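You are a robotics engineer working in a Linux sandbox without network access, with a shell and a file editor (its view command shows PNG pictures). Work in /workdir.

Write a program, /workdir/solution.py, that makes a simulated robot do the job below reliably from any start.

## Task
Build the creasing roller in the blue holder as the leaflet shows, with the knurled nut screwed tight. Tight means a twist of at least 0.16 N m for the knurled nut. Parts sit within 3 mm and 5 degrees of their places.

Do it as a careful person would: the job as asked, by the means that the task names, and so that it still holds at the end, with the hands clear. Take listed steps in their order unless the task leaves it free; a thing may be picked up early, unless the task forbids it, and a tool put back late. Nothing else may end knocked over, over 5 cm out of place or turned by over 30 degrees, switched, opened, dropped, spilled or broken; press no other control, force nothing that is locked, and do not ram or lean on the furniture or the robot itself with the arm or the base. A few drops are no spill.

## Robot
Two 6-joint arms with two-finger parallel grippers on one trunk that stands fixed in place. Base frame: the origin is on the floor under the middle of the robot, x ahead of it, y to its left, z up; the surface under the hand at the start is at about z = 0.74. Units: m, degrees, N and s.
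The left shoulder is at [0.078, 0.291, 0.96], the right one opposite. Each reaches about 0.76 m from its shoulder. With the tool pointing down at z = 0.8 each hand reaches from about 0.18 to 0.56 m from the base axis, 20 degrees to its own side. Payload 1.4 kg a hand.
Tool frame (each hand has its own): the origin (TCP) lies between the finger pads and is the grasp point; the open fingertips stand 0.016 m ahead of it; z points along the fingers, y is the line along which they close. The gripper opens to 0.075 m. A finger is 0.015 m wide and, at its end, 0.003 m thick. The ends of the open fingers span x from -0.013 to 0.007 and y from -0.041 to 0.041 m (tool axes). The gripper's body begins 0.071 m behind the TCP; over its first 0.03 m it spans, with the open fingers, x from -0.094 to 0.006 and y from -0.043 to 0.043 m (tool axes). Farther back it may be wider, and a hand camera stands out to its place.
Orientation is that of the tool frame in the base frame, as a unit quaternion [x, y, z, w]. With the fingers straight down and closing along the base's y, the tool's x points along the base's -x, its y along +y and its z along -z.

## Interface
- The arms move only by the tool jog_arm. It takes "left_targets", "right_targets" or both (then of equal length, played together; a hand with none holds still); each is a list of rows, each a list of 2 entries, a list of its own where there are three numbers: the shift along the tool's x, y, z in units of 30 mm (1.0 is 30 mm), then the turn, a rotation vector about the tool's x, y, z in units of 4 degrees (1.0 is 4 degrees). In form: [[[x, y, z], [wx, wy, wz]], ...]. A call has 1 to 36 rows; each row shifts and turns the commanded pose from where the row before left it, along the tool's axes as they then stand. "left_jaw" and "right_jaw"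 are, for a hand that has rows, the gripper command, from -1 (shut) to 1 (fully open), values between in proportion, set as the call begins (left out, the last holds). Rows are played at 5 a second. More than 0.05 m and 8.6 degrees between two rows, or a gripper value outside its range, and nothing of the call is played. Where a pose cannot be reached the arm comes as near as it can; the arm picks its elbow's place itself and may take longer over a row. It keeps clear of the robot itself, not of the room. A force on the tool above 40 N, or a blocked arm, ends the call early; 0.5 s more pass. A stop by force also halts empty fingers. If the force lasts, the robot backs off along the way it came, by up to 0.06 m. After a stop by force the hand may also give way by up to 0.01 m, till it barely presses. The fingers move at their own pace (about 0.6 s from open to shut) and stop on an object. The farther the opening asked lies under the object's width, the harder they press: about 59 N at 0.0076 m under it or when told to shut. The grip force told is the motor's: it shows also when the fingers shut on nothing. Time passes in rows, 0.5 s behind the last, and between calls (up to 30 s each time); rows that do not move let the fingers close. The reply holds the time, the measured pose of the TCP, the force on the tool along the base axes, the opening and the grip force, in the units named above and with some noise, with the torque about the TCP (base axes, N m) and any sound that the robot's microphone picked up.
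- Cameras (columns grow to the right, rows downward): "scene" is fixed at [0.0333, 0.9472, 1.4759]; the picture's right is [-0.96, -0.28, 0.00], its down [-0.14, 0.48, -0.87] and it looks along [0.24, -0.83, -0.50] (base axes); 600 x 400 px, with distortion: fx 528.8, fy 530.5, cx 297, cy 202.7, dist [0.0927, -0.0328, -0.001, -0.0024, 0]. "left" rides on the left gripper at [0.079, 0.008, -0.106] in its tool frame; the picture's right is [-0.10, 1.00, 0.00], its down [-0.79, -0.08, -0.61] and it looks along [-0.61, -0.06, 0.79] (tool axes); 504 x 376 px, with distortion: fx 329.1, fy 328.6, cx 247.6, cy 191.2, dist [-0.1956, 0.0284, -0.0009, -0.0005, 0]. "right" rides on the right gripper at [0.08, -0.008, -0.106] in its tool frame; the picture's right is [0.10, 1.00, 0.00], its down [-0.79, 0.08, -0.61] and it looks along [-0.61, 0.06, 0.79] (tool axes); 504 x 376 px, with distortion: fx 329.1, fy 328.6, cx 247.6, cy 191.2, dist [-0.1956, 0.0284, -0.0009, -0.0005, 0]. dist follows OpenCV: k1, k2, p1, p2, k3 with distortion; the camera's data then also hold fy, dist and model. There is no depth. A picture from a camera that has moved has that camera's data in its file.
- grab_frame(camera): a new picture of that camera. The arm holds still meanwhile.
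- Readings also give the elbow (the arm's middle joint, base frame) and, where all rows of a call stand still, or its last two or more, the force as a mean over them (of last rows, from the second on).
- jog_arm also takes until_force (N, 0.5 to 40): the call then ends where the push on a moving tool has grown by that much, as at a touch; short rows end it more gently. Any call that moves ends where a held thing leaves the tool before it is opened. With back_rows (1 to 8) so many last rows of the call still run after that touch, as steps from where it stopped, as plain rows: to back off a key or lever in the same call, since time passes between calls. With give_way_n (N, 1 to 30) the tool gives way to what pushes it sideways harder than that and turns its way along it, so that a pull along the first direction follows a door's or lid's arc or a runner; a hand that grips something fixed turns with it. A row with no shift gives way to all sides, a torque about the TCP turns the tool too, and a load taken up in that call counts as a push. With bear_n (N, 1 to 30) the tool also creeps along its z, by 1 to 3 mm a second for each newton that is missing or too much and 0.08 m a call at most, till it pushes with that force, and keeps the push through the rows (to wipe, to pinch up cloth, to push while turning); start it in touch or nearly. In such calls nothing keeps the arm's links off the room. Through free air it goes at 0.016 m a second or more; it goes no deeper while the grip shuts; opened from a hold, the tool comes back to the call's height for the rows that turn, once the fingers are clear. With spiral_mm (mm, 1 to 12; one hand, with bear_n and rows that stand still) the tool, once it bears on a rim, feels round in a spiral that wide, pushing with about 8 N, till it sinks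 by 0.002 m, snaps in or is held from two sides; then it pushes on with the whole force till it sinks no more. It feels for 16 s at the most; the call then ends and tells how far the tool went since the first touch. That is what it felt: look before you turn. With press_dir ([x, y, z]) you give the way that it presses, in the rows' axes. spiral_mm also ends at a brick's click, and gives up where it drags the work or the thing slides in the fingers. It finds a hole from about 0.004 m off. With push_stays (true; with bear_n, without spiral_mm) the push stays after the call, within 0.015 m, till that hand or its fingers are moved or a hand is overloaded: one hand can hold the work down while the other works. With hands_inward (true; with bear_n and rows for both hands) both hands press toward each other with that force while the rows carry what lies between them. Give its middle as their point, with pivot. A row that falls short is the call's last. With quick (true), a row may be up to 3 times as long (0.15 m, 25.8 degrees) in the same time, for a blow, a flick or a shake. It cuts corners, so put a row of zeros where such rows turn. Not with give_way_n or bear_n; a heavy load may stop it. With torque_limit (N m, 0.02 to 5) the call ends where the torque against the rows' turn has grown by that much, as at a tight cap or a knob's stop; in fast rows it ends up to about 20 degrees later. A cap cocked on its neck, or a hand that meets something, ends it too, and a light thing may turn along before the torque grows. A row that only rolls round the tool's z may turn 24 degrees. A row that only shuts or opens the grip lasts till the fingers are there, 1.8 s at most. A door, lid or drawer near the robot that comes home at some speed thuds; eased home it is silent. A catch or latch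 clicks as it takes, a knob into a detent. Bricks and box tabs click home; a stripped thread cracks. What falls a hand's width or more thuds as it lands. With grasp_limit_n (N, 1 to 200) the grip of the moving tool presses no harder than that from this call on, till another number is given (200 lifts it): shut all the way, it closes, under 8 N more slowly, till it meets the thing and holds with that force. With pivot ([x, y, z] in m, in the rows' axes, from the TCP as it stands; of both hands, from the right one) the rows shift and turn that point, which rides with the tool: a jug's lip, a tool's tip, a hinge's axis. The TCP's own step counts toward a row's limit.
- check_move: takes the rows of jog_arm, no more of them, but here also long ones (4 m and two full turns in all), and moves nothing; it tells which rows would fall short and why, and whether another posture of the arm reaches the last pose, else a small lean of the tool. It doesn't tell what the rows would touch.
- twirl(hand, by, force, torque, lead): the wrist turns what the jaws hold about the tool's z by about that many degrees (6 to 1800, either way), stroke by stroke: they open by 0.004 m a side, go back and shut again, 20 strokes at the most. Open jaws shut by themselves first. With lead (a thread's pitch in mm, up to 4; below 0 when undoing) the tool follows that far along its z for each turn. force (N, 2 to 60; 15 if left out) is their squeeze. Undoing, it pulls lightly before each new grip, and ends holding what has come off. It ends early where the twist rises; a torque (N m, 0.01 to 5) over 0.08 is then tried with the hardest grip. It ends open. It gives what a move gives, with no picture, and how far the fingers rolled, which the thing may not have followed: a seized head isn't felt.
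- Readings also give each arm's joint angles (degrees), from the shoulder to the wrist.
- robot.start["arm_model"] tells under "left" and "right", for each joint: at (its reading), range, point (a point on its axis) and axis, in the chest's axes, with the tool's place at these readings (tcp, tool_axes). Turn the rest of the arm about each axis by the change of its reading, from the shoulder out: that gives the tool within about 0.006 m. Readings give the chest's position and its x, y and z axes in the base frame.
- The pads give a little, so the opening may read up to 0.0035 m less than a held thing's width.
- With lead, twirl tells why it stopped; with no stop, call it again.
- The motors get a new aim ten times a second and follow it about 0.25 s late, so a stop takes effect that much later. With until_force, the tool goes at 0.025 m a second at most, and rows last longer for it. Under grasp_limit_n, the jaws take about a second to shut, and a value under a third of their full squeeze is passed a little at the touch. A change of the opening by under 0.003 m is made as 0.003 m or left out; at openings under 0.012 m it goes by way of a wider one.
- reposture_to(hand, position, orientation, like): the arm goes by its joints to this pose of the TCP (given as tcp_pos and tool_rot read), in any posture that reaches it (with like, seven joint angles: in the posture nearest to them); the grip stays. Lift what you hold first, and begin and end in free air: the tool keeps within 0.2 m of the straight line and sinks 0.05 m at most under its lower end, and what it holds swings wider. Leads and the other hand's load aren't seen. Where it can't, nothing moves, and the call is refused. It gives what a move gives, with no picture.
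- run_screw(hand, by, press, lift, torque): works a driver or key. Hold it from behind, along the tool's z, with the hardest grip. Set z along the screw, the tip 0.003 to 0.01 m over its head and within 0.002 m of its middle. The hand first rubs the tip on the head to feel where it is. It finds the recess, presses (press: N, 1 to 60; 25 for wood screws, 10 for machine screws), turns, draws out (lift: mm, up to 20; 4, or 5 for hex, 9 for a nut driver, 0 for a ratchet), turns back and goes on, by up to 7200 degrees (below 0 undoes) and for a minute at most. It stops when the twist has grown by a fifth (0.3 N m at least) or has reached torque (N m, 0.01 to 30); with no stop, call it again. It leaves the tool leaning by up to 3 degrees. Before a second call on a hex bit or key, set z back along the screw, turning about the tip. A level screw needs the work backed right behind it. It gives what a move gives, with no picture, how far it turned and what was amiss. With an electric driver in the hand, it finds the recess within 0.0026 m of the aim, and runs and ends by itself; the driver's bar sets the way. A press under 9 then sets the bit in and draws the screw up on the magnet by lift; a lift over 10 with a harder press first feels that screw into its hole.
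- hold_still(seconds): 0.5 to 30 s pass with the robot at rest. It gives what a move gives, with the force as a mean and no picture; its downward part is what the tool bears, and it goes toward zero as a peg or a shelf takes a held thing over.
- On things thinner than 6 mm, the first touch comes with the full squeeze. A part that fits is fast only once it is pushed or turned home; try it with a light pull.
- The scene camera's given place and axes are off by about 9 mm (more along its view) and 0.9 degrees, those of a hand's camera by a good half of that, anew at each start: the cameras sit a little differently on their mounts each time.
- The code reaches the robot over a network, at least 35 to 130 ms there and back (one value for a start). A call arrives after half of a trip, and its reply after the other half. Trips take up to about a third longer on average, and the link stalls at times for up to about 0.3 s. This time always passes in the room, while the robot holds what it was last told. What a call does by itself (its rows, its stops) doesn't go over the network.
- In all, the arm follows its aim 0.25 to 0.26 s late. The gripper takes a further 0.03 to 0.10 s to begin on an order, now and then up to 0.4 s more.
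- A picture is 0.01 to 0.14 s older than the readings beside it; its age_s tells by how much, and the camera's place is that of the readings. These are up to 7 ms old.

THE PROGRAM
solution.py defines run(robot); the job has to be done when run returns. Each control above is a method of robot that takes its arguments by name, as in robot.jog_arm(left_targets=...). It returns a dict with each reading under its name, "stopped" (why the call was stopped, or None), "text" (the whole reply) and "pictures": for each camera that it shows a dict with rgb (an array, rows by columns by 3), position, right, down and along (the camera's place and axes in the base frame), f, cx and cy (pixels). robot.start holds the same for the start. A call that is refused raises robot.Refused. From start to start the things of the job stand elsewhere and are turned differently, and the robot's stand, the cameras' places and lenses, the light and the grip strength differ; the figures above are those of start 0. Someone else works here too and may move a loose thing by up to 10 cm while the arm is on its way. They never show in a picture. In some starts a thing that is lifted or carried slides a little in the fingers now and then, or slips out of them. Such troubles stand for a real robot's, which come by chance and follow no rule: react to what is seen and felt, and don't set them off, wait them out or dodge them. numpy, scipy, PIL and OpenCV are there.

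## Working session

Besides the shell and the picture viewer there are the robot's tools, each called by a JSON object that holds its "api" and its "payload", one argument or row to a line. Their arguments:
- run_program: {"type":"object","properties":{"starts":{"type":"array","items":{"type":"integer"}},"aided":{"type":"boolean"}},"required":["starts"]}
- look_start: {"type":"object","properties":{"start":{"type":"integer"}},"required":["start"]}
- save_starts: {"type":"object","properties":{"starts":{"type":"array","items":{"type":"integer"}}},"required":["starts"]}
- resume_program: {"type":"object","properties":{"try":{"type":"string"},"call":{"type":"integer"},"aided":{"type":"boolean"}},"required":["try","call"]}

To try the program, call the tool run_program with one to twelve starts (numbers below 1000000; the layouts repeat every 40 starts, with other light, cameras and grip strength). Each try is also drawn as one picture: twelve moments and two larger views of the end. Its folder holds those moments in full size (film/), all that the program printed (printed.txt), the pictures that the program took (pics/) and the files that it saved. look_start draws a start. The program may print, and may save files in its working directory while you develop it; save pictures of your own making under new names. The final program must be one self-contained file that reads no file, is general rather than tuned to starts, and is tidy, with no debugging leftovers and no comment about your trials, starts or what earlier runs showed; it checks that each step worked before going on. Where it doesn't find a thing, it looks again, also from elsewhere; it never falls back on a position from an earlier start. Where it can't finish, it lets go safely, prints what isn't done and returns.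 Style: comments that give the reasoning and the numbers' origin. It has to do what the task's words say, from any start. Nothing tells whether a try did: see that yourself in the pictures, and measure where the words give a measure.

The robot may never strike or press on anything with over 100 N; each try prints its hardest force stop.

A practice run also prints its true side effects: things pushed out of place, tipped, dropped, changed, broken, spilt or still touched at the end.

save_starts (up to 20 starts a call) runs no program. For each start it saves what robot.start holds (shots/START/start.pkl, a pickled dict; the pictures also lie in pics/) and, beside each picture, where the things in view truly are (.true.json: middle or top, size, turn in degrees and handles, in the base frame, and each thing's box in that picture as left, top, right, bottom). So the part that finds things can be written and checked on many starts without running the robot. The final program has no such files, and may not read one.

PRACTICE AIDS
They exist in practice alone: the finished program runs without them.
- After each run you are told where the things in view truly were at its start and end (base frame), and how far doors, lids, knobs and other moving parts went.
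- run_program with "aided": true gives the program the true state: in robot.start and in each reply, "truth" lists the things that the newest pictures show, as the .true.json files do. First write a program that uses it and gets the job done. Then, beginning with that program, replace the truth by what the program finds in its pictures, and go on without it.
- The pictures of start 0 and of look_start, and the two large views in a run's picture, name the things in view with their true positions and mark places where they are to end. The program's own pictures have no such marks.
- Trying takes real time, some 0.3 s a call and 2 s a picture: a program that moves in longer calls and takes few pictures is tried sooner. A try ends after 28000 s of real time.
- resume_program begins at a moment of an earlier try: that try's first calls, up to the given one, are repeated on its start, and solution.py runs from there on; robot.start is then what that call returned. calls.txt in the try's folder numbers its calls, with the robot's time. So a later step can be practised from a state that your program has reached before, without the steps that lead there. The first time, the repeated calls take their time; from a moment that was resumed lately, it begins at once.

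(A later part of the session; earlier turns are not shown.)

{"api": "resume_program", "payload": {
  "try": "019_start8",
  "call": 333,
  "aided": true
}}

```text
start 8: the program ran to its end; ended at 724 s after 83 calls; force stops 0; side effects: cr nut is still touched; picture: runs/020_start8/film.png
truly, at the start (base frame, m): steel spindle middle [0.343, 0.122, 0.824], turned -107.0 degrees; feed wheel middle [0.524, -0.101, 0.749], turned 37.0 degrees; short spacer middle [0.234, -0.164, 0.748], turned -80.0 degrees; creasing wheel middle [0.288, -0.105, 0.747], turned -173.0 degrees; long spacer middle [0.428, -0.153, 0.756], turned -128.0 degrees; creasing wheel middle [0.273, 0.009, 0.747], turned -93.0 degrees; steel collar middle [0.439, 0.024, 0.746], turned -156.0 degrees; knurled nut middle [0.315, -0.29, 0.747], turned 112.0 degrees; spindle block middle [0.343, 0.122, 0.755], turned -107.0 degrees; gusset envelope right flap middle [0.349, 0.331, 0.741], turned to -0.0 degrees (shut 90.0, open 0.0); gusset envelope right gusset middle [0.349, 0.36, 0.741], turned to -0.0 degrees (shut 90.0, open 0.0); leaflet middle [0.702, -0.095, 0.873], turned -96.0 degrees; gusset envelope middle [0.349, 0.45, 0.741], turned -90.0 degrees; gusset envelope bottom gusset middle [0.281, 0.45, 0.741], turned to 0.0 degrees (shut 90.0, open 0.0); gusset envelope bottom flap middle [0.233, 0.45, 0.741], turned to 0.0 degrees (shut 90.0, open 0.0); gusset envelope top gusset middle [0.419, 0.45, 0.741], turned to 0.0 degrees (shut 90.0, open 0.0)
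truly, at the end (base frame, m): steel spindle middle [0.387, -0.05, 0.828], turned -92.0 degrees; feed wheel middle [0.387, -0.049, 0.789], turned 53.0 degrees; short spacer middle [0.387, -0.049, 0.806], turned -44.0 degrees; creasing wheel middle [0.387, -0.05, 0.821], turned 166.0 degrees; long spacer middle [0.387, -0.05, 0.844], turned -114.0 degrees; creasing wheel middle [0.387, -0.05, 0.867], turned -129.0 degrees; steel collar middle [0.387, -0.05, 0.88], turned -130.0 degrees; knurled nut middle [0.387, -0.05, 0.894], turned -179.0 degrees; spindle block middle [0.34, 0.123, 0.755], turned -107.0 degrees; gusset envelope bottom gusset middle [0.281, 0.45, 0.741], turned to 0.0 degrees (shut 90.0, open 0.0); gusset envelope bottom flap middle [0.233, 0.45, 0.741], turned to 0.0 degrees (shut 90.0, open 0.0); gusset envelope right gusset middle [0.349, 0.36, 0.741], turned to -0.0 degrees (shut 90.0, open 0.0); gusset envelope right flap middle [0.349, 0.331, 0.741], turned to -0.0 degrees (shut 90.0, open 0.0); gusset envelope middle [0.349, 0.45, 0.741], turned -90.0 degrees; gusset envelope top gusset middle [0.419, 0.45, 0.741], turned to 0.0 degrees (shut 90.0, open 0.0); gusset envelope left gusset middle [0.349, 0.54, 0.741], turned to -0.0 degrees (shut 90.0, open 0.0)
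truly, parts that move: gusset envelope right flap turns from 90 (shut) to 0 (open) degrees: -0 at the start, -0 to -0 on the way, -0 at the end; gusset envelope right gusset turns from 90 (shut) to 0 (open) degrees: -0 at the start, -0 to -0 on the way, -0 at the end; gusset envelope bottom gusset turns from 90 (shut) to 0 (open) degrees: 0 at the start, 0 to 0 on the way, 0 at the end; gusset envelope bottom flap turns from 90 (shut) to 0 (open) degrees: 0 at the start, 0 to 0 on the way, 0 at the end; gusset envelope top gusset turns from 90 (shut) to 0 (open) degrees: 0 at the start, 0 to 0 on the way, 0 at the end; gusset envelope left gusset turns from 90 (shut) to 0 (open) degrees: -0 at the start, -0 to -0 on the way, -0 at the end; gusset envelope top flap turns from 90 (shut) to 0 (open) degrees: 0 at the start, 0 to 0 on the way, 0 at the end
ed [0.36 0.29 0.75] [ 0.02 -0.18 -0.12] F [0.0, 0.1, 1.1] [-0.04, -0.05, 0.04] 0.0295 [([0.387, -0.05, 0.9], 0, 61.0)] [([0.387, -0.05, 0.828], 0, -93.0)] []
366 grip [ 0.15 -0.08 -0.17] [ 0.05 -0.08  0.26] F [-1.3, -0.8, 1.2] [-0.01, 0.04, 0.04] 0.0295 []
368 turned [-0.46  0.72 -0.63] [-0.04 -0.18 -0.02] F [0.1, -0.8, 0.1] [-0.08, -0.05, 0.04] 0.0295 [([0.387, -0.05, 0.899], 0, -119.0)] [([0.387, -0.05, 0.828], 0, -93.0)] []
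373 grip [-0.36  0.86  0.09] [-0.03  0.06  0.12] F [-0.5, -0.6, 0.1] [-0.01, 0.04, -0.01] 0.0295 []
375 turned [ 0.14  0.13 -0.57] [-0.09 -0.54  0.03] F [0.6, 0.5, -0.7] [-0.02, 0.0, 0.05] 0.0295 [([0.387, -0.05, 0.898], 0, 61.0)] [([0.387, -0.05, 0.828], 0, -93.0)] []
379 grip [-0.12 -0.33 -0.29] [-0.16  0.29  0.27] F [0.4, -0.2, -0.5] [-0.04, 0.02, 0.02] 0.0297 []
381 turned [ 2.15  0.67 -0.14] [ 0.21 -0.63 -0.12] F [-0.2, -0.3, 0.1] [0.02, -0.07, 0.02] 0.0297 [([0.388, -0.049, 0.898], 0, -118.0)] [([0.387, -0.05, 0.828], 0, -92.0)] []
385 grip [-0.12 -0.29 -0.51] [-0.2   0.04  0.48] F [-2.1, -1.0, 0.4] [-0.02, 0.07, 0.03] 0.0297 []
387 turned [ 2.53  0.82 -0.85] [-0.14 -0.72 -0.04] F [-0.9, -0.8, 1.1] [0.01, -0.09, 0.04] 0.0297 [([0.387, -0.048, 0.897], 1, 63.0)] [([0.387, -0.049, 0.828], 1, -92.0)] []
392 grip [0.25 0.64 0.41] [-0.   -0.17 -0.49] F [-0.2, -0.1, -0.4] [-0.03, 0.01, -0.05] 0.0298 []
394 turned [1.94 1.24 0.26] [-0.32 -0.43  0.03] F [-2.0, -1.9, -0.9] [0.01, -0.1, 0.03] 0.0298 [([0.387, -0.049, 0.896], 1, -117.0)] [([0.387, -0.049, 0.828], 1, -93.0)] []
400 grip [-0.51 -0.45  0.17] [0.06 0.05 0.41] F [-0.9, -0.4, 0.4] [-0.01, 0.02, 0.01] 0.0298 []
402 turned [ 2.19  0.82 -0.15] [-0.05 -0.84 -0.  ] F [0.6, -1.0, 0.6] [0.01, -0.08, 0.03] 0.0298 [([0.387, -0.049, 0.895], 1, 64.0)] [([0.387, -0.049, 0.828], 1, -92.0)] []
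406 grip [-0.41  0.52 -0.77] [0.15 0.25 0.3 ] F [0.7, 0.1, -0.1] [-0.01, 0.06, 0.04] 0.0298 []
408 turned [ 1.51 -0.14 -1.98] [-0.27 -0.55  0.15] F [-0.1, -0.8, -0.9] [0.01, -0.1, 0.01] 0.0298 [([0.387, -0.049, 0.895], 1, -116.0)] [([0.387, -0.049, 0.828], 1, -92.0)] []
414 grip [-0.74  0.12 -0.5 ] [-0.06  0.14  0.01] F [0.4, 0.8, 0.0] [0.05, -0.01, 0.02] 0.0298 []
416 turned [ 0.44  1.51 -0.43] [ 0.19 -0.26  0.48] F [-0.6, 0.5, 0.2] [0.06, 0.02, 0.0] 0.0298 [([0.387, -0.05, 0.894], 0, -179.0)] [([0.387, -0.05, 0.828], 0, -92.0)] ['stopped in row 12 (right hand): the torque grew by the amount asked; the commanded pose is now the measured one']
checkpoint stop 416
26.657354132561977 0.018283128850212035
```

```bash
cd /workdir; wc -l src/*.py; cat src/a_base.py; cat solution.py
```

```text
  205 src/a_base.py
  364 src/b_vision.py
  187 src/c_map.py
  209 src/d_motion.py
  259 src/e_job.py
  204 src/f_steps.py
 1428 total
"""Builds the creasing roller: spindle into the holder, six rings on, knurled nut tight."""
from collections import namedtuple
from itertools import product

import cv2
import numpy as np
from scipy import ndimage

# ----------------------------------------------------------------------------------------
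# The job. Sizes (m) and colours were measured on the parts; the order is the leaflet's.
# ----------------------------------------------------------------------------------------
TABLE = 0.74
Ring = namedtuple("Ring", "name radius bore height")
FEED_WHEEL = Ring("feed wheel", 0.023, 0.0064, 0.018)
SHORT_SPACER = Ring("short spacer", 0.013, 0.0064, 0.016)
CREASING_WHEEL = Ring("creasing wheel", 0.024, 0.0064, 0.014)
LONG_SPACER = Ring("long spacer", 0.013, 0.0064, 0.032)
COLLAR = Ring("steel collar", 0.016, 0.0064, 0.012)
NUT = Ring("knurled nut", 0.015, 0.00535, 0.015)
STACK = (FEED_WHEEL, SHORT_SPACER, CREASING_WHEEL, LONG_SPACER, CREASING_WHEEL, COLLAR)

Box = namedtuple("Box", "name tint half height")
HOLDER = Box("holder", "blue", 0.0298, 0.0337)
BLOCK = Box("spindle block", "wood", 0.0349, 0.0297)
SOCKET = 0.0076                 # half the width of the holder's square socket

# The spindle, measured up from the end of its square foot.
FOOT, FLANGE, SHOULDER, TIP = 0.022, 0.028, 0.132, 0.1524
FLANGE_RADIUS, SHAFT_RADIUS, THREAD_RADIUS, END_RADIUS = 0.013, 0.006, 0.0049, 0.00395

WIDE = 0.075                    # the gripper's full opening
UP = np.array([0.0, 0.0, 1.0])


class Trouble(Exception):
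    """A step that could not be done."""


# ----------------------------------------------------------------------------------------
# Poses are 4 x 4 matrices.
# ----------------------------------------------------------------------------------------
def turn(vector):
    return cv2.Rodrigues(np.asarray(vector, float))[0]


def turn_vector(rotation):
    return cv2.Rodrigues(np.ascontiguousarray(rotation))[0].ravel()


def pose(place=(0, 0, 0), rotation=np.eye(3)):
    result = np.eye(4)
    result[:3, :3], result[:3, 3] = rotation, place
    return result


def squared(axes):
    """The rotation nearest to three rounded axes."""
    u, _, v = np.linalg.svd(np.transpose(axes))
    return u @ v


def inverse(p):
    return pose(-p[:3, :3].T @ p[:3, 3], p[:3, :3].T)


def apply(p, points):
    return np.asarray(points) @ p[:3, :3].T + p[:3, 3]


def nudge(six):
    """The pose of a shift and a rotation vector."""
    return pose(six[:3], turn(six[3:]))


def gap(a, b):
    """Shift and rotation vector, in base axes, that lead from pose a to pose b."""
    return np.concatenate([b[:3, 3] - a[:3, 3], turn_vector(b[:3, :3] @ a[:3, :3].T)])


def moved(p, six):
    return pose(p[:3, 3] + six[:3], turn(six[3:]) @ p[:3, :3])


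def raised(p, height):
    return pose(height * UP) @ p


def spun(degrees, place=(0, 0, 0)):
    """An upright frame, turned about the vertical."""
    return pose(place, turn(np.radians(degrees) * UP))


def leaning(tilt):
    """Tool axes with the fingers pointing down and, by tilt degrees, along +x."""
    return turn([0, -np.radians(tilt), 0]) @ np.diag([-1.0, 1.0, -1.0])


def circle(radius, z=0.0, count=24):
    angle = np.arange(count) * 2 * np.pi / count
    return np.stack([radius * np.cos(angle), radius * np.sin(angle), np.full(count, z)], 1)


def unit(vectors):
    return vectors / np.linalg.norm(vectors, axis=-1, keepdims=True)


def finger_corners(opening, side):
    """Hull of one finger in the tool frame: thin at its end, flaring toward the rail."""
    corners = np.array([(0.006, 0, 0.016), (0.006, 0.003, 0.016), (-0.006, 0, 0.016),
                        (-0.006, 0.003, 0.016), (0.006, -0.002, -0.065), (0.006, 0.026, -0.060),
                        (-0.085, -0.002, -0.060), (-0.085, 0.026, -0.060)])
    return (corners + (0, opening / 2, 0)) * (1, side, 1)


# ----------------------------------------------------------------------------------------
# An arm's kinematics, with the errors that lie between its readings and the truth.
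# ----------------------------------------------------------------------------------------
class Kinematics:
    """Six joints and the tool as a chain of frames, each with its z along the joint's axis.

    The errors of an arm are 60 numbers: a small shift and turn of each of the 7 frames (the
    turn about z is the joint's zero error), the flex of each joint under its load, the play
    of each joint, and the camera's seat on the hand.
    """
    FLEX, PLAY, SEAT, COUNT = slice(42, 48), slice(48, 54), slice(54, 60), 60
    # What each usually is and how far it may be from that (m, rad, rad per N m), as
    # measured on these arms. The wrist's zero errors reach some degrees.
    USUAL = np.concatenate([np.zeros(42), np.radians([0, 0.04, 0.03, 0.35, 1.25, 0]),
                            np.radians([-0.11, -0.02, -0.01, 0, -0.04, -0.02]), np.zeros(6)])
    SPREAD = np.concatenate([
        np.c_[np.outer([0.005] + [0.001] * 6, [1, 1, 1]),
              np.radians(np.outer([1.0] + [0.25] * 6, [1, 1])),
              np.radians([0.8, 0.8, 0.8, 2.2, 2.2, 2.5, 0.25])].ravel(),
        np.radians([0.05, 0.05, 0.05, 0.15, 0.3, 0.15]), np.radians([0.06] + [0.03] * 5),
        [0.005] * 3 + [0.008] * 3])
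    # Rough masses (kg) between one frame and the next; only their pattern matters.
    MASSES = np.array([0.0, 1.2, 0.9, 0.4, 0.4, 0.7])

    def __init__(self, start, name):
        model, chest = start["arm_model"][name], np.array(start["chest position"])
        self.joints = [i for i, (low, high) in enumerate(model["range"]) if high > low]
        self.zero = np.radians(model["at"])[self.joints]
        self.low, self.high = np.radians(model["range"])[self.joints].T
        frames = [np.eye(4)]
        for i in self.joints:
            z = unit(np.array(model["axis"][i]))
            x = unit(np.cross(z, np.eye(3)[np.argmin(abs(z))]))
            frames.append(pose(chest + model["point"][i], np.stack([x, np.cross(z, x), z], 1)))
        frames.append(pose(chest + model["tcp"], squared(model["tool_axes"])))
        self.links = [inverse(a) @ b for a, b in zip(frames, frames[1:])]
        self.shoulder = frames[1][:3, 3]
        self.seat = inverse(frames[-1]) @ Camera.place(start["pictures"][name])

    def chain(self, angles, links=None):
        """The frame in which each joint turns, and last the tool's."""
        frames, frame = [], np.eye(4)
        for i, link in enumerate(links or self.links):
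            frame = frame @ link
            frames.append(frame)
            if i < 6:
                frame = frame @ pose(rotation=turn((angles[i] - self.zero[i]) * UP))
        return np.array(frames)

    def solve(self, target, angles, links=None):
        """Joint angles for a tool pose, found from a guess, and whether they reach it."""
        last = np.inf
        for _ in range(25):
            frames = self.chain(angles, links)
            miss = gap(frames[6], target) * (1, 1, 1, 0.2, 0.2, 0.2)
            if miss @ miss < 1e-10 or abs(last - miss @ miss) < 1e-3 * miss @ miss:
                break
            last = miss @ miss
            axes, arms = frames[:6, :3, 2], frames[6, :3, 3] - frames[:6, :3, 3]
            slope = np.hstack([np.cross(axes, arms), 0.2 * axes])
            step = np.linalg.solve(slope @ slope.T + 1e-5 * np.eye(6), slope @ miss)
            angles = np.clip(angles + step * min(1, 0.5 / abs(step).max()), self.low, self.high)
        return angles, miss @ miss < 1e-8

    def loads(self, angles):
        """The torque of the arm's weight on each joint."""
        frames = self.chain(angles)
        places = frames[:, :3, 3]
        middles = (places[:-1] + places[1:]) / 2
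        middles[5] = places[5] + 0.04 * frames[6, :3, 2]
        moments = [self.MASSES[j:] @ (middles[j:] - places[j]) for j in range(6)]
        return (frames[:6, :3, 2] * np.cross(moments, -9.81 * UP)).sum(1)

    def flawed(self, errors, loads, play, slack):
        """The links as they truly are."""
        local = errors[:42].reshape(7, 6).copy()
        local[:6, 5] += errors[self.FLEX] * loads + errors[self.PLAY] * play + slack
        return [link @ nudge(error) for link, error in zip(self.links, local)]

    def camera(self, errors, view):
        """The camera's true pose, and how each error shifts and turns it (6 x 60)."""
        frames = self.chain(view.angles, self.flawed(errors, view.loads, view.play, view.slack))
        eye = frames[6] @ self.seat @ nudge(errors[self.SEAT])
        frames = np.concatenate([frames, [eye]])
        axes = frames[:, :3, :3].transpose(0, 2, 1)
        slope = np.zeros((8, 6, 6))
        slope[:, :3, :3] = slope[:, 3:, 3:] = axes
        slope[:, 3:, :3] = np.cross(axes, (eye[:3, 3] - frames[:, :3, 3])[:, None])
        joints = slope[:6, 5]
        return eye, np.vstack([*slope[:7], joints * view.loads[:, None],
                               joints * view.play[:, None], slope[7]]).T
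import sys; sys.path.insert(0,'/workdir/dev')
from lib import *
from tap import *
def run(robot):
    robot=Hybrid(robot,'019_start8',333); robot.skip()
    try:
        J=restore(robot,'019_start8','hover'); kind=NUT; h=J.hands[1]; h.read(robot.log[332][2]); h.load=NOTHING
        b=h.bearing(J.tip()); grip=holding(10,0.0105); depth=0.0098
        over=lambda yaw,d: spun(b+yaw,J.tip()-d*UP)@grip
        def rep(tag,yaw,look=True):
            if look: J.look(h)
            g=gap(over(yaw,depth),h.pose)
            print(len(robot.log)-1,tag,g[:3]*1e3,np.degrees(g[3:]),'F',h.reply[h.name+'_wrist_force'],h.reply[h.name+'_ft_torque'],h.opening,*([tr(robot,kind.name),tr(robot,'steel spindle')] if look else []),extra(h.reply))
        yaw=-60
        for n in range(18):
            h.jaws(0.042)
            h.follow([h.pose]+[over(a,depth) for a in np.arange(yaw,91,7.5)[1:]])
            h.settle(over(90,depth),0.001,0.0015,3); h.jaws(0); rep('grip',90,False)
            p=h.pose
            ok=h.follow([over(90,depth)]+[over(a,depth+0.002+0.0015*(90-a)/360) for a in np.arange(84,-91,-6)],torque_limit=0.25)
            yaw=-90+np.degrees(gap(over(-90,depth),h.pose)[5]) if ok else -90+np.degrees(turn_vector((inverse(over(0,0))@h.pose)[:3,:3])[2])*-1+90
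            depth+=0.0015*(90-yaw)/360; rep('turned',yaw)
            if not ok: break
        checkpoint(J,robot,'stop'); print(yaw,depth)
    finally: robot.save()
```

```bash
cd /workdir; cat src/b_vision.py
```

```text
# ----------------------------------------------------------------------------------------
# Pictures.
# ----------------------------------------------------------------------------------------
class Camera:
    """A lens (OpenCV's model) and the pose from which it looks."""

    def __init__(self, picture):
        self.focal = np.array([picture["f"], picture["fy"]])
        self.centre = np.array([picture["cx"], picture["cy"]])
        self.dist = np.array(picture["dist"], float)
        self.pose = self.place(picture)

    @staticmethod
    def place(picture):
        return pose(picture["position"], squared([picture[k] for k in ("right", "down", "along")]))

    def distort(self, flat):
        k1, k2, p1, p2, k3 = self.dist
        x, y = flat[..., 0], flat[..., 1]
        r2 = x * x + y * y
        k = 1 + r2 * (k1 + r2 * (k2 + r2 * k3))
        return np.stack([x * k + 2 * p1 * x * y + p2 * (r2 + 2 * x * x),
                         y * k + 2 * p2 * x * y + p1 * (r2 + 2 * y * y)], -1)

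    def project(self, points):
        """Pixels of points. What is far outside the view stays outside the picture."""
        local = (points - self.pose[:3, 3]) @ self.pose[:3, :3]
        flat = local[..., :2] / np.maximum(local[..., 2:], 1e-3)
        flat /= np.maximum(np.linalg.norm(flat, axis=-1, keepdims=True) / 1.5, 1)
        return self.distort(flat) * self.focal + self.centre

    def slope(self, points):
        """Pixels per metre for a shift of each point along the base's axes (n x 2 x 3)."""
        pixels = self.project(points[:, None] + 1e-6 * np.eye(4, 3))
        return (pixels[:, :3] - pixels[:, 3:]).transpose(0, 2, 1) / 1e-6

    def ray(self, pixels):
        seen = (np.asarray(pixels, float) - self.centre) / self.focal
        flat = seen.copy()
        for _ in range(15):
            flat += seen - self.distort(flat)
        return np.concatenate([flat, np.ones_like(flat[..., :1])], -1) @ self.pose[:3, :3].T

    def at_height(self, pixels, z):
        ray = self.ray(pixels)
        return self.pose[:3, 3] + ray * (z - self.pose[2, 3]) / ray[..., 2:]


def sample(image, pixels):
    """The image's values at pixels, by linear interpolation."""
    at = [pixels[..., 1], pixels[..., 0]]
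    if image.ndim == 2:
        return ndimage.map_coordinates(image, at, order=1, mode="nearest")
    return np.stack([sample(image[..., c], pixels) for c in range(image.shape[2])], -1)


# Each tint is a test on (green, blue, light) as Photo.tones has them. The mat's green is 0.2.
TINTS = {
    "mat": lambda g, b, l: (g > 0.13) & (g < 0.32) & (abs(b) < 0.35),
    "gold": lambda g, b, l: (g > 0.2) & (b < -0.7),
    "red": lambda g, b, l: (g < -0.18) & (b < -0.5),
    "black": lambda g, b, l: (abs(g) < 0.08) & (abs(b + 0.05) < 0.22) & (l < -0.3),
    "pale": lambda g, b, l: (abs(g) < 0.08) & (abs(b + 0.08) < 0.22) & (l >= -0.3),
    "blue": lambda g, b, l: (abs(g) < 0.11) & (b > 0.14),
    "wood": lambda g, b, l: (abs(g - 0.03) < 0.11) & (b < -0.33),
}


def has_tint(tones, tint):
    return TINTS[tint](tones[..., 0], tones[..., 1], tones[..., 2])


class Photo:
    """One picture of a hand camera, with the searches that are run on it."""

    def __init__(self, picture):
        self.camera = Camera(picture)
        rgb = picture["rgb"].astype(np.float32)
        # Edges are read in linear light, where blur doesn't push them toward the dark side.
        self.linear = cv2.GaussianBlur((rgb / 255) ** 2.2, (0, 0), 0.6)
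        # Ratios of colours do not change with shade; taken against the mat's own, they
        # do not change with the light or the camera's cast either.
        red, green, blue = np.log(cv2.GaussianBlur(rgb, (0, 0), 0.6) + 6).transpose(2, 0, 1)
        self.tones = np.dstack([green - (red + blue) / 2, blue - red,
                                np.max([red, green, blue], 0)])
        mat = has_tint(self.tones, "mat")
        if mat.any():
            self.tones[..., 1:] -= np.median(self.tones[mat], 0)[1:]
        self.free = np.ones(mat.shape, np.uint8)
        self.free[:3] = self.free[-3:] = self.free[:, :3] = self.free[:, -3:] = 0

    def hide(self, points, margin=7):
        """Leaves the hull of these points out of all searches."""
        hull = cv2.convexHull(self.camera.project(points).round().astype(np.int32))
        cv2.fillPoly(self.free, [hull], 0)
        cv2.polylines(self.free, [hull], True, 0, margin)

    def shows(self, points):
        return sample(self.free, self.camera.project(points)) > 0

    def plan(self, z, low, high, cell=0.001):
        """The picture laid onto the level z: points, their tones, and which are in view."""
        xs, ys = (np.arange(a, b, cell) for a, b in zip(low, high))
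        points = np.stack(np.broadcast_arrays(xs[:, None], ys[None], z), -1)
        u, v = self.camera.project(points).astype(np.float32).transpose(2, 0, 1)
        return (points, cv2.remap(self.tones, u, v, cv2.INTER_LINEAR),
                cv2.remap(self.free, u, v, cv2.INTER_NEAREST) > 0)

    def edges(self, pixels, normals, reach, rising=False):
        """Offset (px) and strength of the edge nearest to each pixel, along its normal."""
        steps = np.arange(-reach - 1, reach + 1.01, 0.5)
        profile = sample(self.linear, pixels[:, None] + steps[:, None] * normals[:, None])
        profile *= 116 / (profile.mean((1, 2), keepdims=True) + 1e-3) ** 0.55   # in grey levels
        change, steps = profile[:, 2:] - profile[:, :-2], steps[1:-1]
        strength = (np.maximum(change.sum(2) / np.sqrt(3), 0) if rising
                    else np.linalg.norm(change, axis=2))
        best = np.argmax((strength * np.exp(-0.5 * (steps / (reach + 0.5)) ** 2))[:, 1:-1], 1) + 1
        rows = np.arange(len(best))
        for _ in range(2):
            uphill = np.sign(strength[rows, best + 1] - strength[rows, best - 1]).astype(int)
            uphill *= strength[rows, best + uphill] > strength[rows, best]
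            best = np.clip(best + uphill, 1, len(steps) - 2)
        a, b, c = (strength[rows, best + k] for k in (-1, 0, 1))
        return steps[best] + 0.25 * np.clip((a - c) / np.minimum(a - 2 * b + c, -1e-6), -1, 1), b

    def fit(self, outline, values, spread, reaches, rising=False):
        """Fits an outline to the picture's edges.

        outline(values) gives points and the directions in which the edge runs at them,
        counterclockwise round the shape. Returns the values, the share of points that lie
        on an edge, and for each point the edge's pixel, its normal and whether it counts.
        """
        start = values = np.array(values, float)
        prior = np.diag(1 / np.square(spread))
        for reach in reaches:
            points, along = outline(values)
            pixels = self.camera.project(points)
            normals = unit((self.camera.project(points + 1e-5 * along) - pixels)[:, ::-1] * (-1, 1))
            offsets, strength = self.edges(pixels, normals, reach, rising)
            usable = (sample(self.free, pixels) > 0) & (strength > 1.5)
            slope = np.stack([((self.camera.project(outline(values + step)[0]) - pixels) * normals)
                              .sum(1) / 1e-6 for step in 1e-6 * np.eye(len(values))], 1)
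            trust = usable * np.minimum(strength / (np.median(strength) + 1e-6), 1) / 0.3 ** 2
            weights = trust
            for _ in range(6):
                change = np.linalg.solve(slope.T * weights @ slope + prior,
                                         slope.T * weights @ offsets + prior @ (start - values))
                misfit = offsets - slope @ change
                weights = trust / (1 + (misfit / (0.25 * reach)) ** 2)
            values = values + change
        good = usable & (abs(misfit) < 0.7)
        return Fit(values, good.mean(), pixels + offsets[:, None] * normals, normals, good)

    def fit_circle(self, frame, radius, reaches, inside=None):
        """A circle in a frame's x-y plane, "dark" or "bright" inside if that is known.

        The values are its middle's x, y and its radius.
        """
        rim = circle(1.0, count=40)
        along = np.cross(UP, rim) @ frame[:3, :3].T * (-1 if inside == "bright" else 1)
        return self.fit(lambda v: (apply(frame, v[2] * rim + (v[0], v[1], 0)), along),
                        [0, 0, radius], [0.005, 0.005, 0.003], reaches, bool(inside))

    def find_circle(self, frame, radius, inside, reach):
        """The same for a circle that may lie as far as reach from the frame's origin."""
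        grid = np.arange(-reach, reach + 1e-4, 0.0005)
        shifts = np.stack(np.meshgrid(grid, grid, [0]), -1).reshape(-1, 1, 3)
        inner, outer = (sample(self.tones[..., 2],
                               self.camera.project(apply(frame, shifts + circle(radius + side))))
                        for side in (-0.001, 0.001))
        step = np.tanh((inner - outer) / 0.15) * (1 if inside == "bright" else -1)
        shift = shifts[np.argmax(step.mean(1) - 0.1 * np.linalg.norm(shifts[:, 0], axis=1) / reach), 0]
        fit = self.fit_circle(frame @ pose(shift), radius, (4, 2.5, 1.5), inside)
        return fit._replace(values=fit.values + shift)


Fit = namedtuple("Fit", "values support pixels normals good")
# What one picture says of one thing: its kind, the pixel of its top's middle, its yaw, and
# measurements that each put a point of it on a line through a pixel, within sigma pixels.
Sighting = namedtuple("Sighting", "kind middle yaw points pixels normals sigma")
WORKPLACE = ((0.14, -0.50), (0.76, 0.50))
BORE_LEVEL = TABLE + 0.017      # about the top of most rings


def pale_kind(photo, pixel, bore):
    """Tells the long spacer, the collar and the nut apart by the size of rim and bore."""
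    eye, middle = photo.camera.pose[:3, 3], photo.camera.at_height(pixel, BORE_LEVEL)
    # The rim is read where no wall of the ring shows beyond it: on its far half.
    spokes = circle(1.0, count=32)
    spokes = spokes[spokes @ (middle - eye) > 0]
    radii = np.arange(0.010, 0.020, 0.0001)
    profile = sample(photo.linear, photo.camera.project(middle + radii[:, None, None] * spokes))
    change = np.median(np.linalg.norm(np.gradient(profile, axis=0), axis=2), 1)
    rim = radii[np.argmax(ndimage.gaussian_filter1d(change, 3))]
    # Their ratio is good to 3 % from any distance, the size itself to 4 %.
    misfits = []
    for kind in (LONG_SPACER, COLLAR, NUT):
        scale = (eye[2] - TABLE - kind.height) / (eye[2] - BORE_LEVEL)
        misfits.append((np.hypot(np.log(rim / bore * kind.bore / kind.radius) / 0.03,
                                 np.log(bore * scale / kind.bore) / 0.04), kind))
    (best, kind), (second, _) = sorted(misfits)[:2]
    return kind if best < min(3.5, second - 1.5) else None


def find_rings(photo):
    """Rings that lie flat: a dark bore in a face of one tint."""
    points, tones, seen = photo.plan(BORE_LEVEL, *WORKPLACE)
    light = cv2.GaussianBlur(tones[..., 2], (0, 0), 1.2)
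    around = np.zeros((21, 21), np.uint8)
    spokes = circle(9.5, count=12)[:, :2].round().astype(int)   # mm: on every ring's face
    around[tuple((spokes + 10).T)] = 1
    score = ((cv2.erode(light, around) - cv2.GaussianBlur(light, (0, 0), 1.6))
             * cv2.erode(seen.astype(np.uint8), around, borderValue=0))
    found = []
    for cell in np.argwhere((score > 0.15) & (score == cv2.dilate(score, np.ones((15, 15))))):
        face = tones[tuple((cell + spokes).T)]
        tint = next((t for t in ("gold", "red", "black", "pale")
                     if has_tint(np.median(face, 0), t)), None)
        if tint is None or face[:, 0].std() > 0.07:
            continue
        guess = points[tuple(cell)]
        # The spindle's flange looks like a ring too, but it has no mat round it.
        beyond = sample(photo.tones, photo.camera.project(guess + circle(0.029)))
        if has_tint(beyond, "mat").mean() < 0.25:
            continue
        bore = photo.fit_circle(pose(guess), 0.0058, (3, 2, 1.5), "dark")
        if bore.support < 0.8 or not 0.0035 < bore.values[2] < 0.0078:
            continue
        pixel = photo.camera.project(guess + (*bore.values[:2], 0))
        kind = ({"gold": CREASING_WHEEL, "red": SHORT_SPACER, "black": FEED_WHEEL}.get(tint)
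                or pale_kind(photo, pixel, bore.values[2]))
        if kind:
            found.append(Sighting(kind, pixel, 0.0, np.array([(TABLE + kind.height) * UP] * 2),
                                  np.array([pixel] * 2), np.eye(2), np.full(2, 0.13)))
    return found


def square(half, z, count):
    """Points along a square's sides, clear of its corners, and the sides' directions."""
    side = np.stack([np.full(count, half), np.linspace(-0.75, 0.75, count) * half,
                     np.full(count, z)], 1)
    quarters = [turn(k * np.pi / 2 * UP) for k in range(4)]
    return (np.vstack([side @ q.T for q in quarters]),
            np.repeat([q[:, 1] for q in quarters], count, 0))


def placed(place):
    return pose((place[0], place[1], 0), turn(place[2] * UP))


def box_outline(kind):
    z = TABLE + kind.height
    parts = [square(kind.half, z, 12)] + [square(SOCKET, z, 6)] * (kind is HOLDER)
    return [np.vstack(both) for both in zip(*parts)]


def trace_box(photo, kind, place, known):
    """Fits the square top of the holder or the block, from a place that is nearly right."""
    model, along = box_outline(kind)

    # The fourth value lets the outline grow: the camera's height may be off.
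    def outline(v):
        return apply(placed(v), model * (1 + v[3], 1 + v[3], 1)), along @ turn(v[2] * UP).T

    fit = photo.fit(outline, (*place, 0), (0.005, 0.005, 0.1, 0.003 if known else 0.03),
                    (5, 2.5, 1.5))
    good, shown = fit.good, photo.shows(outline(fit.values)[0])
    sides = good[:48].reshape(4, 12).sum(1) >= 5
    if not (sides[::2].any() and sides[1::2].any()) or good.sum() < 0.7 * shown.sum():
        return None
    frame, z = placed(fit.values), TABLE + kind.height
    face = apply(frame, square(kind.half - 0.005, z, 6)[0])
    face = sample(photo.tones, photo.camera.project(face[photo.shows(face)]))
    if len(face) < 6 or has_tint(face, kind.tint).mean() < 0.7:
        return None
    if not known:
        # Without a place to go by, it must show nearly whole, with its socket or the spindle.
        middle = sample(photo.tones, photo.camera.project(apply(frame, circle(0.004, z))))
        odd = np.linalg.norm(middle - np.median(face, 0), axis=1).mean()
        if shown.mean() < 0.75 or sides.sum() < 3 or odd < 0.25 or abs(fit.values[3]) > 0.08:
            return None
    return Sighting(kind, photo.camera.project(apply(frame, z * UP)), fit.values[2], model[good],
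                    fit.pixels[good], fit.normals[good], np.full(good.sum(), 0.45))


def find_box(photo, kind):
    """Searches patches of the right tint for a square with edges all round and an odd middle."""
    z, size = TABLE + kind.height, round(1000 * kind.half)
    points, tones, seen = photo.plan(z, *WORKPLACE, cell=0.002)
    tinted = (has_tint(tones, kind.tint) & seen).astype(np.float32)
    # The top fills its own square, and little of its tint lies well outside that.
    fill = cv2.blur(tinted, (size, size)) - 1.5 * cv2.blur(tinted, (3 * size, 3 * size))
    peaks = np.argwhere((fill > 0.3) & (fill == cv2.dilate(fill, np.ones((size, size)))))
    for peak in sorted(map(tuple, peaks), key=lambda cell: -fill[cell])[:4]:
        spots, tones, seen = photo.plan(z, points[peak][:2] - 0.09, points[peak][:2] + 0.09)
        tinted = has_tint(tones, kind.tint) & seen
        if not tinted.any():
            continue
        rims = np.sqrt(sum(np.square(g).sum(2) for g in np.gradient(tones, axis=(0, 1))))
        rims = cv2.GaussianBlur(np.minimum(rims / 0.06, 1) * seen, (0, 0), 1.2)
        odd = np.minimum(np.linalg.norm(tones - np.median(tones[tinted], 0), axis=2) / 0.4, 1)
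        middles = np.mgrid[56:126:2, 56:126:2].reshape(2, -1).T
        best = (0, None)
        for yaw in np.radians(np.arange(-45, 45, 4)):
            score = 0
            for image, comb, weight in ((rims, box_outline(kind)[0], 1.0),
                                        (tinted, square(kind.half - 0.004, 0, 6)[0], 1.0),
                                        (odd * seen, circle(0.004, count=8), 0.5)):
                cells = middles[:, None] + (1000 * comb @ turn(yaw * UP).T)[:, :2].round().astype(int)
                score = score + weight * image[cells[..., 0], cells[..., 1]].mean(1)
            best = max(best, (score.max(), (*spots[tuple(middles[np.argmax(score)])][:2], yaw)))
        sighting = trace_box(photo, kind, best[1], known=False)
        if sighting:
            return sighting
    return None


def find_fingertip(photo, expected):
    """The pixel of a fingertip's near corner, where it stands out against the mat."""
    u, v = expected.round().astype(int)
    tones = cv2.GaussianBlur(photo.tones[v - 32:v + 50, u - 32:u + 32], (0, 0), 0.8)
    labels = ndimage.label((tones[..., 0] < 0.12) & (tones[..., 2] < -0.15))[0]
    rising = labels[-1][labels[-1] > 0]
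    if not rising.size:
        return None
    rows, columns = np.nonzero(labels == np.bincount(rising).argmax())
    top = rows.min()
    tip = np.array([columns[rows <= top + 2].mean() + u - 32, top + v - 32])
    beside = sample(photo.tones, tip + [(0, -6), (-9, 0), (9, 0), (-12, 5), (12, 5)])
    if top < 3 or (rows == top + 5).sum() > 13 or not has_tint(beside, "mat").all():
        return None
    for _ in range(2):
        tip[1] -= photo.edges(tip + [(-1, 0), (0, 0), (1, 0)],
                              np.tile([0.0, -1], (3, 1)), 3, True)[0].mean()
        out = np.repeat([(-1.0, 0), (1.0, 0)], 2, 0)
        flanks = photo.edges(tip + [(-4, 3), (-4, 4), (4, 3), (4, 4)], out, 3, True)[0]
        tip[0] += flanks @ out[:, 0] / 4
    return tip


def find_tip(photo, place):
    """The spindle's tip near a place: the far half of its end, and the thread's two flanks."""
    away = np.append(unit(place[:2] - photo.camera.pose[:2, 3]), 0)
    across = np.cross(UP, away)
    angles = np.radians([-90] * 10 + list(range(-57, 60, 6)) + [90] * 10)[:, None]
    out = np.cos(angles) * away + np.sin(angles) * across
    flank = np.linspace(0.016, 0.003, 10)
    depth = np.r_[flank, [0] * 20, flank[::-1]][:, None]
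    model = place + np.where(depth, THREAD_RADIUS, END_RADIUS) * out - depth * UP
    along = np.vstack([[UP] * 10, np.cross(UP, out[10:30]), [-UP] * 10])
    grid = np.arange(-0.004, 0.0041, 0.0004)
    shifts = np.stack(np.meshgrid(grid, grid, [0]), -1).reshape(-1, 1, 3)
    inner, outer = (sample(photo.tones, photo.camera.project(model + shifts + side * out))
                    for side in (-0.0007, 0.0007))
    # Steel has no green in it, which tells the tip from the mat whatever its shade.
    score = (np.tanh(np.linalg.norm((inner - outer) * (3, 1, 1), axis=2) / 0.3)
             - np.tanh(abs(inner[..., 0]) / 0.15))
    shift = shifts[np.argmax(score.mean(1)), 0]
    fit = photo.fit(lambda v: (model + (*v, 0), along), shift[:2], (0.002, 0.002), (2.5, 1.5))
    if fit.good[10:30].sum() < 13 or fit.support < 0.6:
        return None
    return place + (*fit.values, 0)
```

```bash
cd /workdir; cat src/c_map.py
```

```text
# ----------------------------------------------------------------------------------------
# The map: where things lie and what the arms' errors are, fitted together to all pictures.
# ----------------------------------------------------------------------------------------
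class Mark:
    """A thing at one place. When it is moved, it gets a new mark."""

    def __init__(self, kind, index):
        self.kind, self.slot = kind, slice(index, index + 3)
        self.seen = 0
        self.gone = False


# slack is the part of the joints' errors that is new in each picture.
View = namedtuple("View", "name angles loads play slack camera sightings")


class Map:
    SLACK = np.radians(0.03)    # what the arm's model leaves unexplained, per joint
    FINGERTIPS = np.array([(0.006, side * (WIDE / 2 + 0.0015), 0.016) for side in (-1, 1)])

    def __init__(self, start):
        self.arms = arms = {name: Kinematics(start, name) for name in ("left", "right")}
        self.slots = {name: slice(i * Kinematics.COUNT, (i + 1) * Kinematics.COUNT)
                      for i, name in enumerate(arms)}
        self.spread = np.tile(Kinematics.SPREAD, len(arms))
        self.prior = np.tile(Kinematics.USUAL, len(arms))
        self.values = self.prior.copy()
        self.views, self.marks = [], []
        self.tips = {name: ([], []) for name in arms}
        self.lens = {name: Camera(start["pictures"][name]) for name in arms}

    def errors(self, name):
        return self.values[self.slots[name]]

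    def place(self, mark):
        return self.values[mark.slot]

    def seat(self, name):
        """The camera's true pose in the tool frame."""
        return self.arms[name].seat @ nudge(self.errors(name)[Kinematics.SEAT])

    def aim(self, view):
        """Sets the view's camera to its true pose; returns how the errors move it."""
        view.camera.pose, slope = self.arms[view.name].camera(self.errors(view.name), view)
        return slope

    def misfit(self, view):
        """The view's misfits (px), and their slopes by the values and by its slack."""
        motion, pairs = self.aim(view), view.sightings
        counts = [len(s.points) for _, s in pairs]
        points = np.vstack([apply(placed(self.place(m)), s.points) for m, s in pairs])
        pixels = np.vstack([s.pixels for _, s in pairs])
        normals = np.vstack([s.normals for _, s in pairs])
        misfit = ((pixels - view.camera.project(points)) * normals).sum(1)
        by_point = np.einsum("ni,nij->nj", normals, view.camera.slope(points))
        by_arm = np.hstack([-by_point,
                            np.cross(by_point, points - view.camera.pose[:3, 3])]) @ motion
        slope = np.zeros((len(misfit), len(self.values)))
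        slope[:, self.slots[view.name]] = by_arm
        for (mark, _), end, count in zip(pairs, np.cumsum(counts), counts):
            rows = slice(end - count, end)
            spoke = points[rows, :2] - self.place(mark)[:2]
            x, y = by_point[rows, :2].T
            slope[rows, mark.slot] = np.stack([x, y, y * spoke[:, 0] - x * spoke[:, 1]], 1)
        return misfit, slope, by_arm[:, 5:36:6]

    def note_fingertips(self, name, photo):
        self.lens[name].pose = self.arms[name].seat
        for found, pixel in zip(self.tips[name], self.lens[name].project(self.FINGERTIPS)):
            tip = find_fingertip(photo, pixel)
            if tip is not None:
                found.append(tip)

    def tip_misfit(self, name):
        """The open fingertips in the picture tie the camera to the hand that carries it."""
        camera, points = self.lens[name], self.FINGERTIPS
        camera.pose = self.seat(name)
        misfit = np.array([np.median(found, 0) for found in self.tips[name]]) - camera.project(points)
        by_point = camera.slope(points)
        by_turn = np.cross(by_point, (points - camera.pose[:3, 3])[:, None])
        slope = np.zeros((4, len(self.values)))
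        slope[:, self.slots[name]][:, Kinematics.SEAT] = np.concatenate(
            [-by_point @ camera.pose[:3, :3], by_turn @ camera.pose[:3, :3]], 2).reshape(4, 6)
        return misfit.ravel(), slope

    def refine(self, tolerance):
        """One Gauss-Newton step, with each view's slack eliminated.

        Misfits of more than about three times the tolerance (px) count for little.
        """
        normal = np.diag(self.spread ** -2)
        pull = (self.prior - self.values) / self.spread ** 2
        for name, tips in self.tips.items():
            if all(tips):
                misfit, slope = self.tip_misfit(name)
                normal += slope.T @ slope / 0.3 ** 2
                pull += slope.T @ misfit / 0.3 ** 2
        follow = []
        for view in filter(lambda v: v.sightings, self.views):
            misfit, slope, by_slack = self.misfit(view)
            sigma = np.concatenate([s.sigma for _, s in view.sightings])
            weights = 1 / sigma ** 2 / (1 + (misfit / 3) ** 2 / (sigma ** 2 + tolerance ** 2)) ** 2
            own = np.linalg.inv(by_slack.T * weights @ by_slack + np.eye(6) / self.SLACK ** 2)
            shared = by_slack.T * weights @ slope
            own_pull = by_slack.T * weights @ misfit - view.slack / self.SLACK ** 2
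            normal += slope.T * weights @ slope - shared.T @ own @ shared
            pull += slope.T * weights @ misfit - shared.T @ own @ own_pull
            follow.append((view, own @ own_pull, own @ shared))
        step = np.linalg.solve(normal, pull)
        self.values += step
        for view, alone, shared in follow:
            view.slack[:] += alone - shared @ step

    def pair(self, view, sighting, reach):
        """Books a sighting on the nearest mark of its kind within reach, or on a new one."""
        place = view.camera.at_height(sighting.middle, TABLE + sighting.kind.height)[:2]
        near = [(np.linalg.norm(self.place(m)[:2] - place), m) for m in self.marks
                if m.kind is sighting.kind and not m.gone]
        distance, mark = min(near, key=lambda both: both[0], default=(np.inf, None))
        if distance >= reach:
            mark = Mark(sighting.kind, len(self.values))
            self.marks.append(mark)
            self.values = np.append(self.values, (*place, sighting.yaw))
            self.prior = np.append(self.prior, (*place, sighting.yaw))
            self.spread = np.append(self.spread, (0.1, 0.1, 1.0))
            # Two things cannot overlap, so whatever was marked here has been moved.
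            for other in self.marks[:-1]:
                if other.kind is not HOLDER and np.linalg.norm(self.place(other)[:2] - place) < 0.024:
                    other.gone = True
        # A square looks the same every quarter turn.
        quarters = round((sighting.yaw - self.place(mark)[2]) / (np.pi / 2))
        view.sightings.append(
            (mark, sighting._replace(points=apply(spun(90 * quarters), sighting.points))))
        mark.seen += 1

    def note_bare(self, view, photo):
        """Marks at which the picture shows bare mat are gone."""
        for mark in self.marks:
            spots = np.append(self.place(mark)[:2], TABLE + mark.kind.height) + circle(0.009)
            if (mark.kind is not HOLDER and all(mark is not m for m, _ in view.sightings)
                    and photo.shows(spots).all()
                    and has_tint(sample(photo.tones, photo.camera.project(spots)), "mat").mean() > 0.6):
                mark.gone = True

    def calibrate(self, shots, search):
        """The first fit, from (photo, view) pairs taken while the errors were unknown."""
        # The same thing may show centimetres apart at first, so only its kind tells which it
        # is; the two creasing wheels have to wait for the second round.
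        self.views = [view for _, view in shots]
        for reach, tolerances in ((np.inf, (30, 30, 10, 3, 3, 1, 1)), (0.012, (3, 3, 1, 1)),
                                  (0.003, (1, 0, 0))):
            count = len(self.arms) * Kinematics.COUNT
            self.values, self.prior, self.spread = (
                numbers[:count] for numbers in (self.values, self.prior, self.spread))
            self.marks = []
            for photo, view in shots:
                view.sightings.clear()
                self.aim(view)
                for sighting in search(photo):
                    if reach < 1 or sighting.kind is not CREASING_WHEEL:
                        self.pair(view, sighting, reach)
                if reach < 0.01:
                    self.note_bare(view, photo)
            for tolerance in tolerances:
                self.refine(tolerance)
        for view in self.views:
            self.aim(view)

    def add(self, view, photo, sightings):
        """Takes in a later picture. What won't fit its mark has been moved a little."""
        self.views.append(view)
        for sighting in sightings:
            self.pair(view, sighting, 0.015)
        for tolerance in (2, 0.5, 0):
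            self.refine(tolerance)
        if sightings:
            ends = np.cumsum([len(s.points) for s in sightings])
            misfits = np.split(self.misfit(view)[0], ends[:-1])
            for pair, sighting, misfit in zip(list(view.sightings), sightings, misfits):
                if np.sqrt(np.mean(misfit ** 2)) > 1.0:
                    view.sightings[:] = [other for other in view.sightings if other is not pair]
                    if sighting.kind is not HOLDER:
                        self.pair(view, sighting, 0)
        self.aim(view)
        self.note_bare(view, photo)
```

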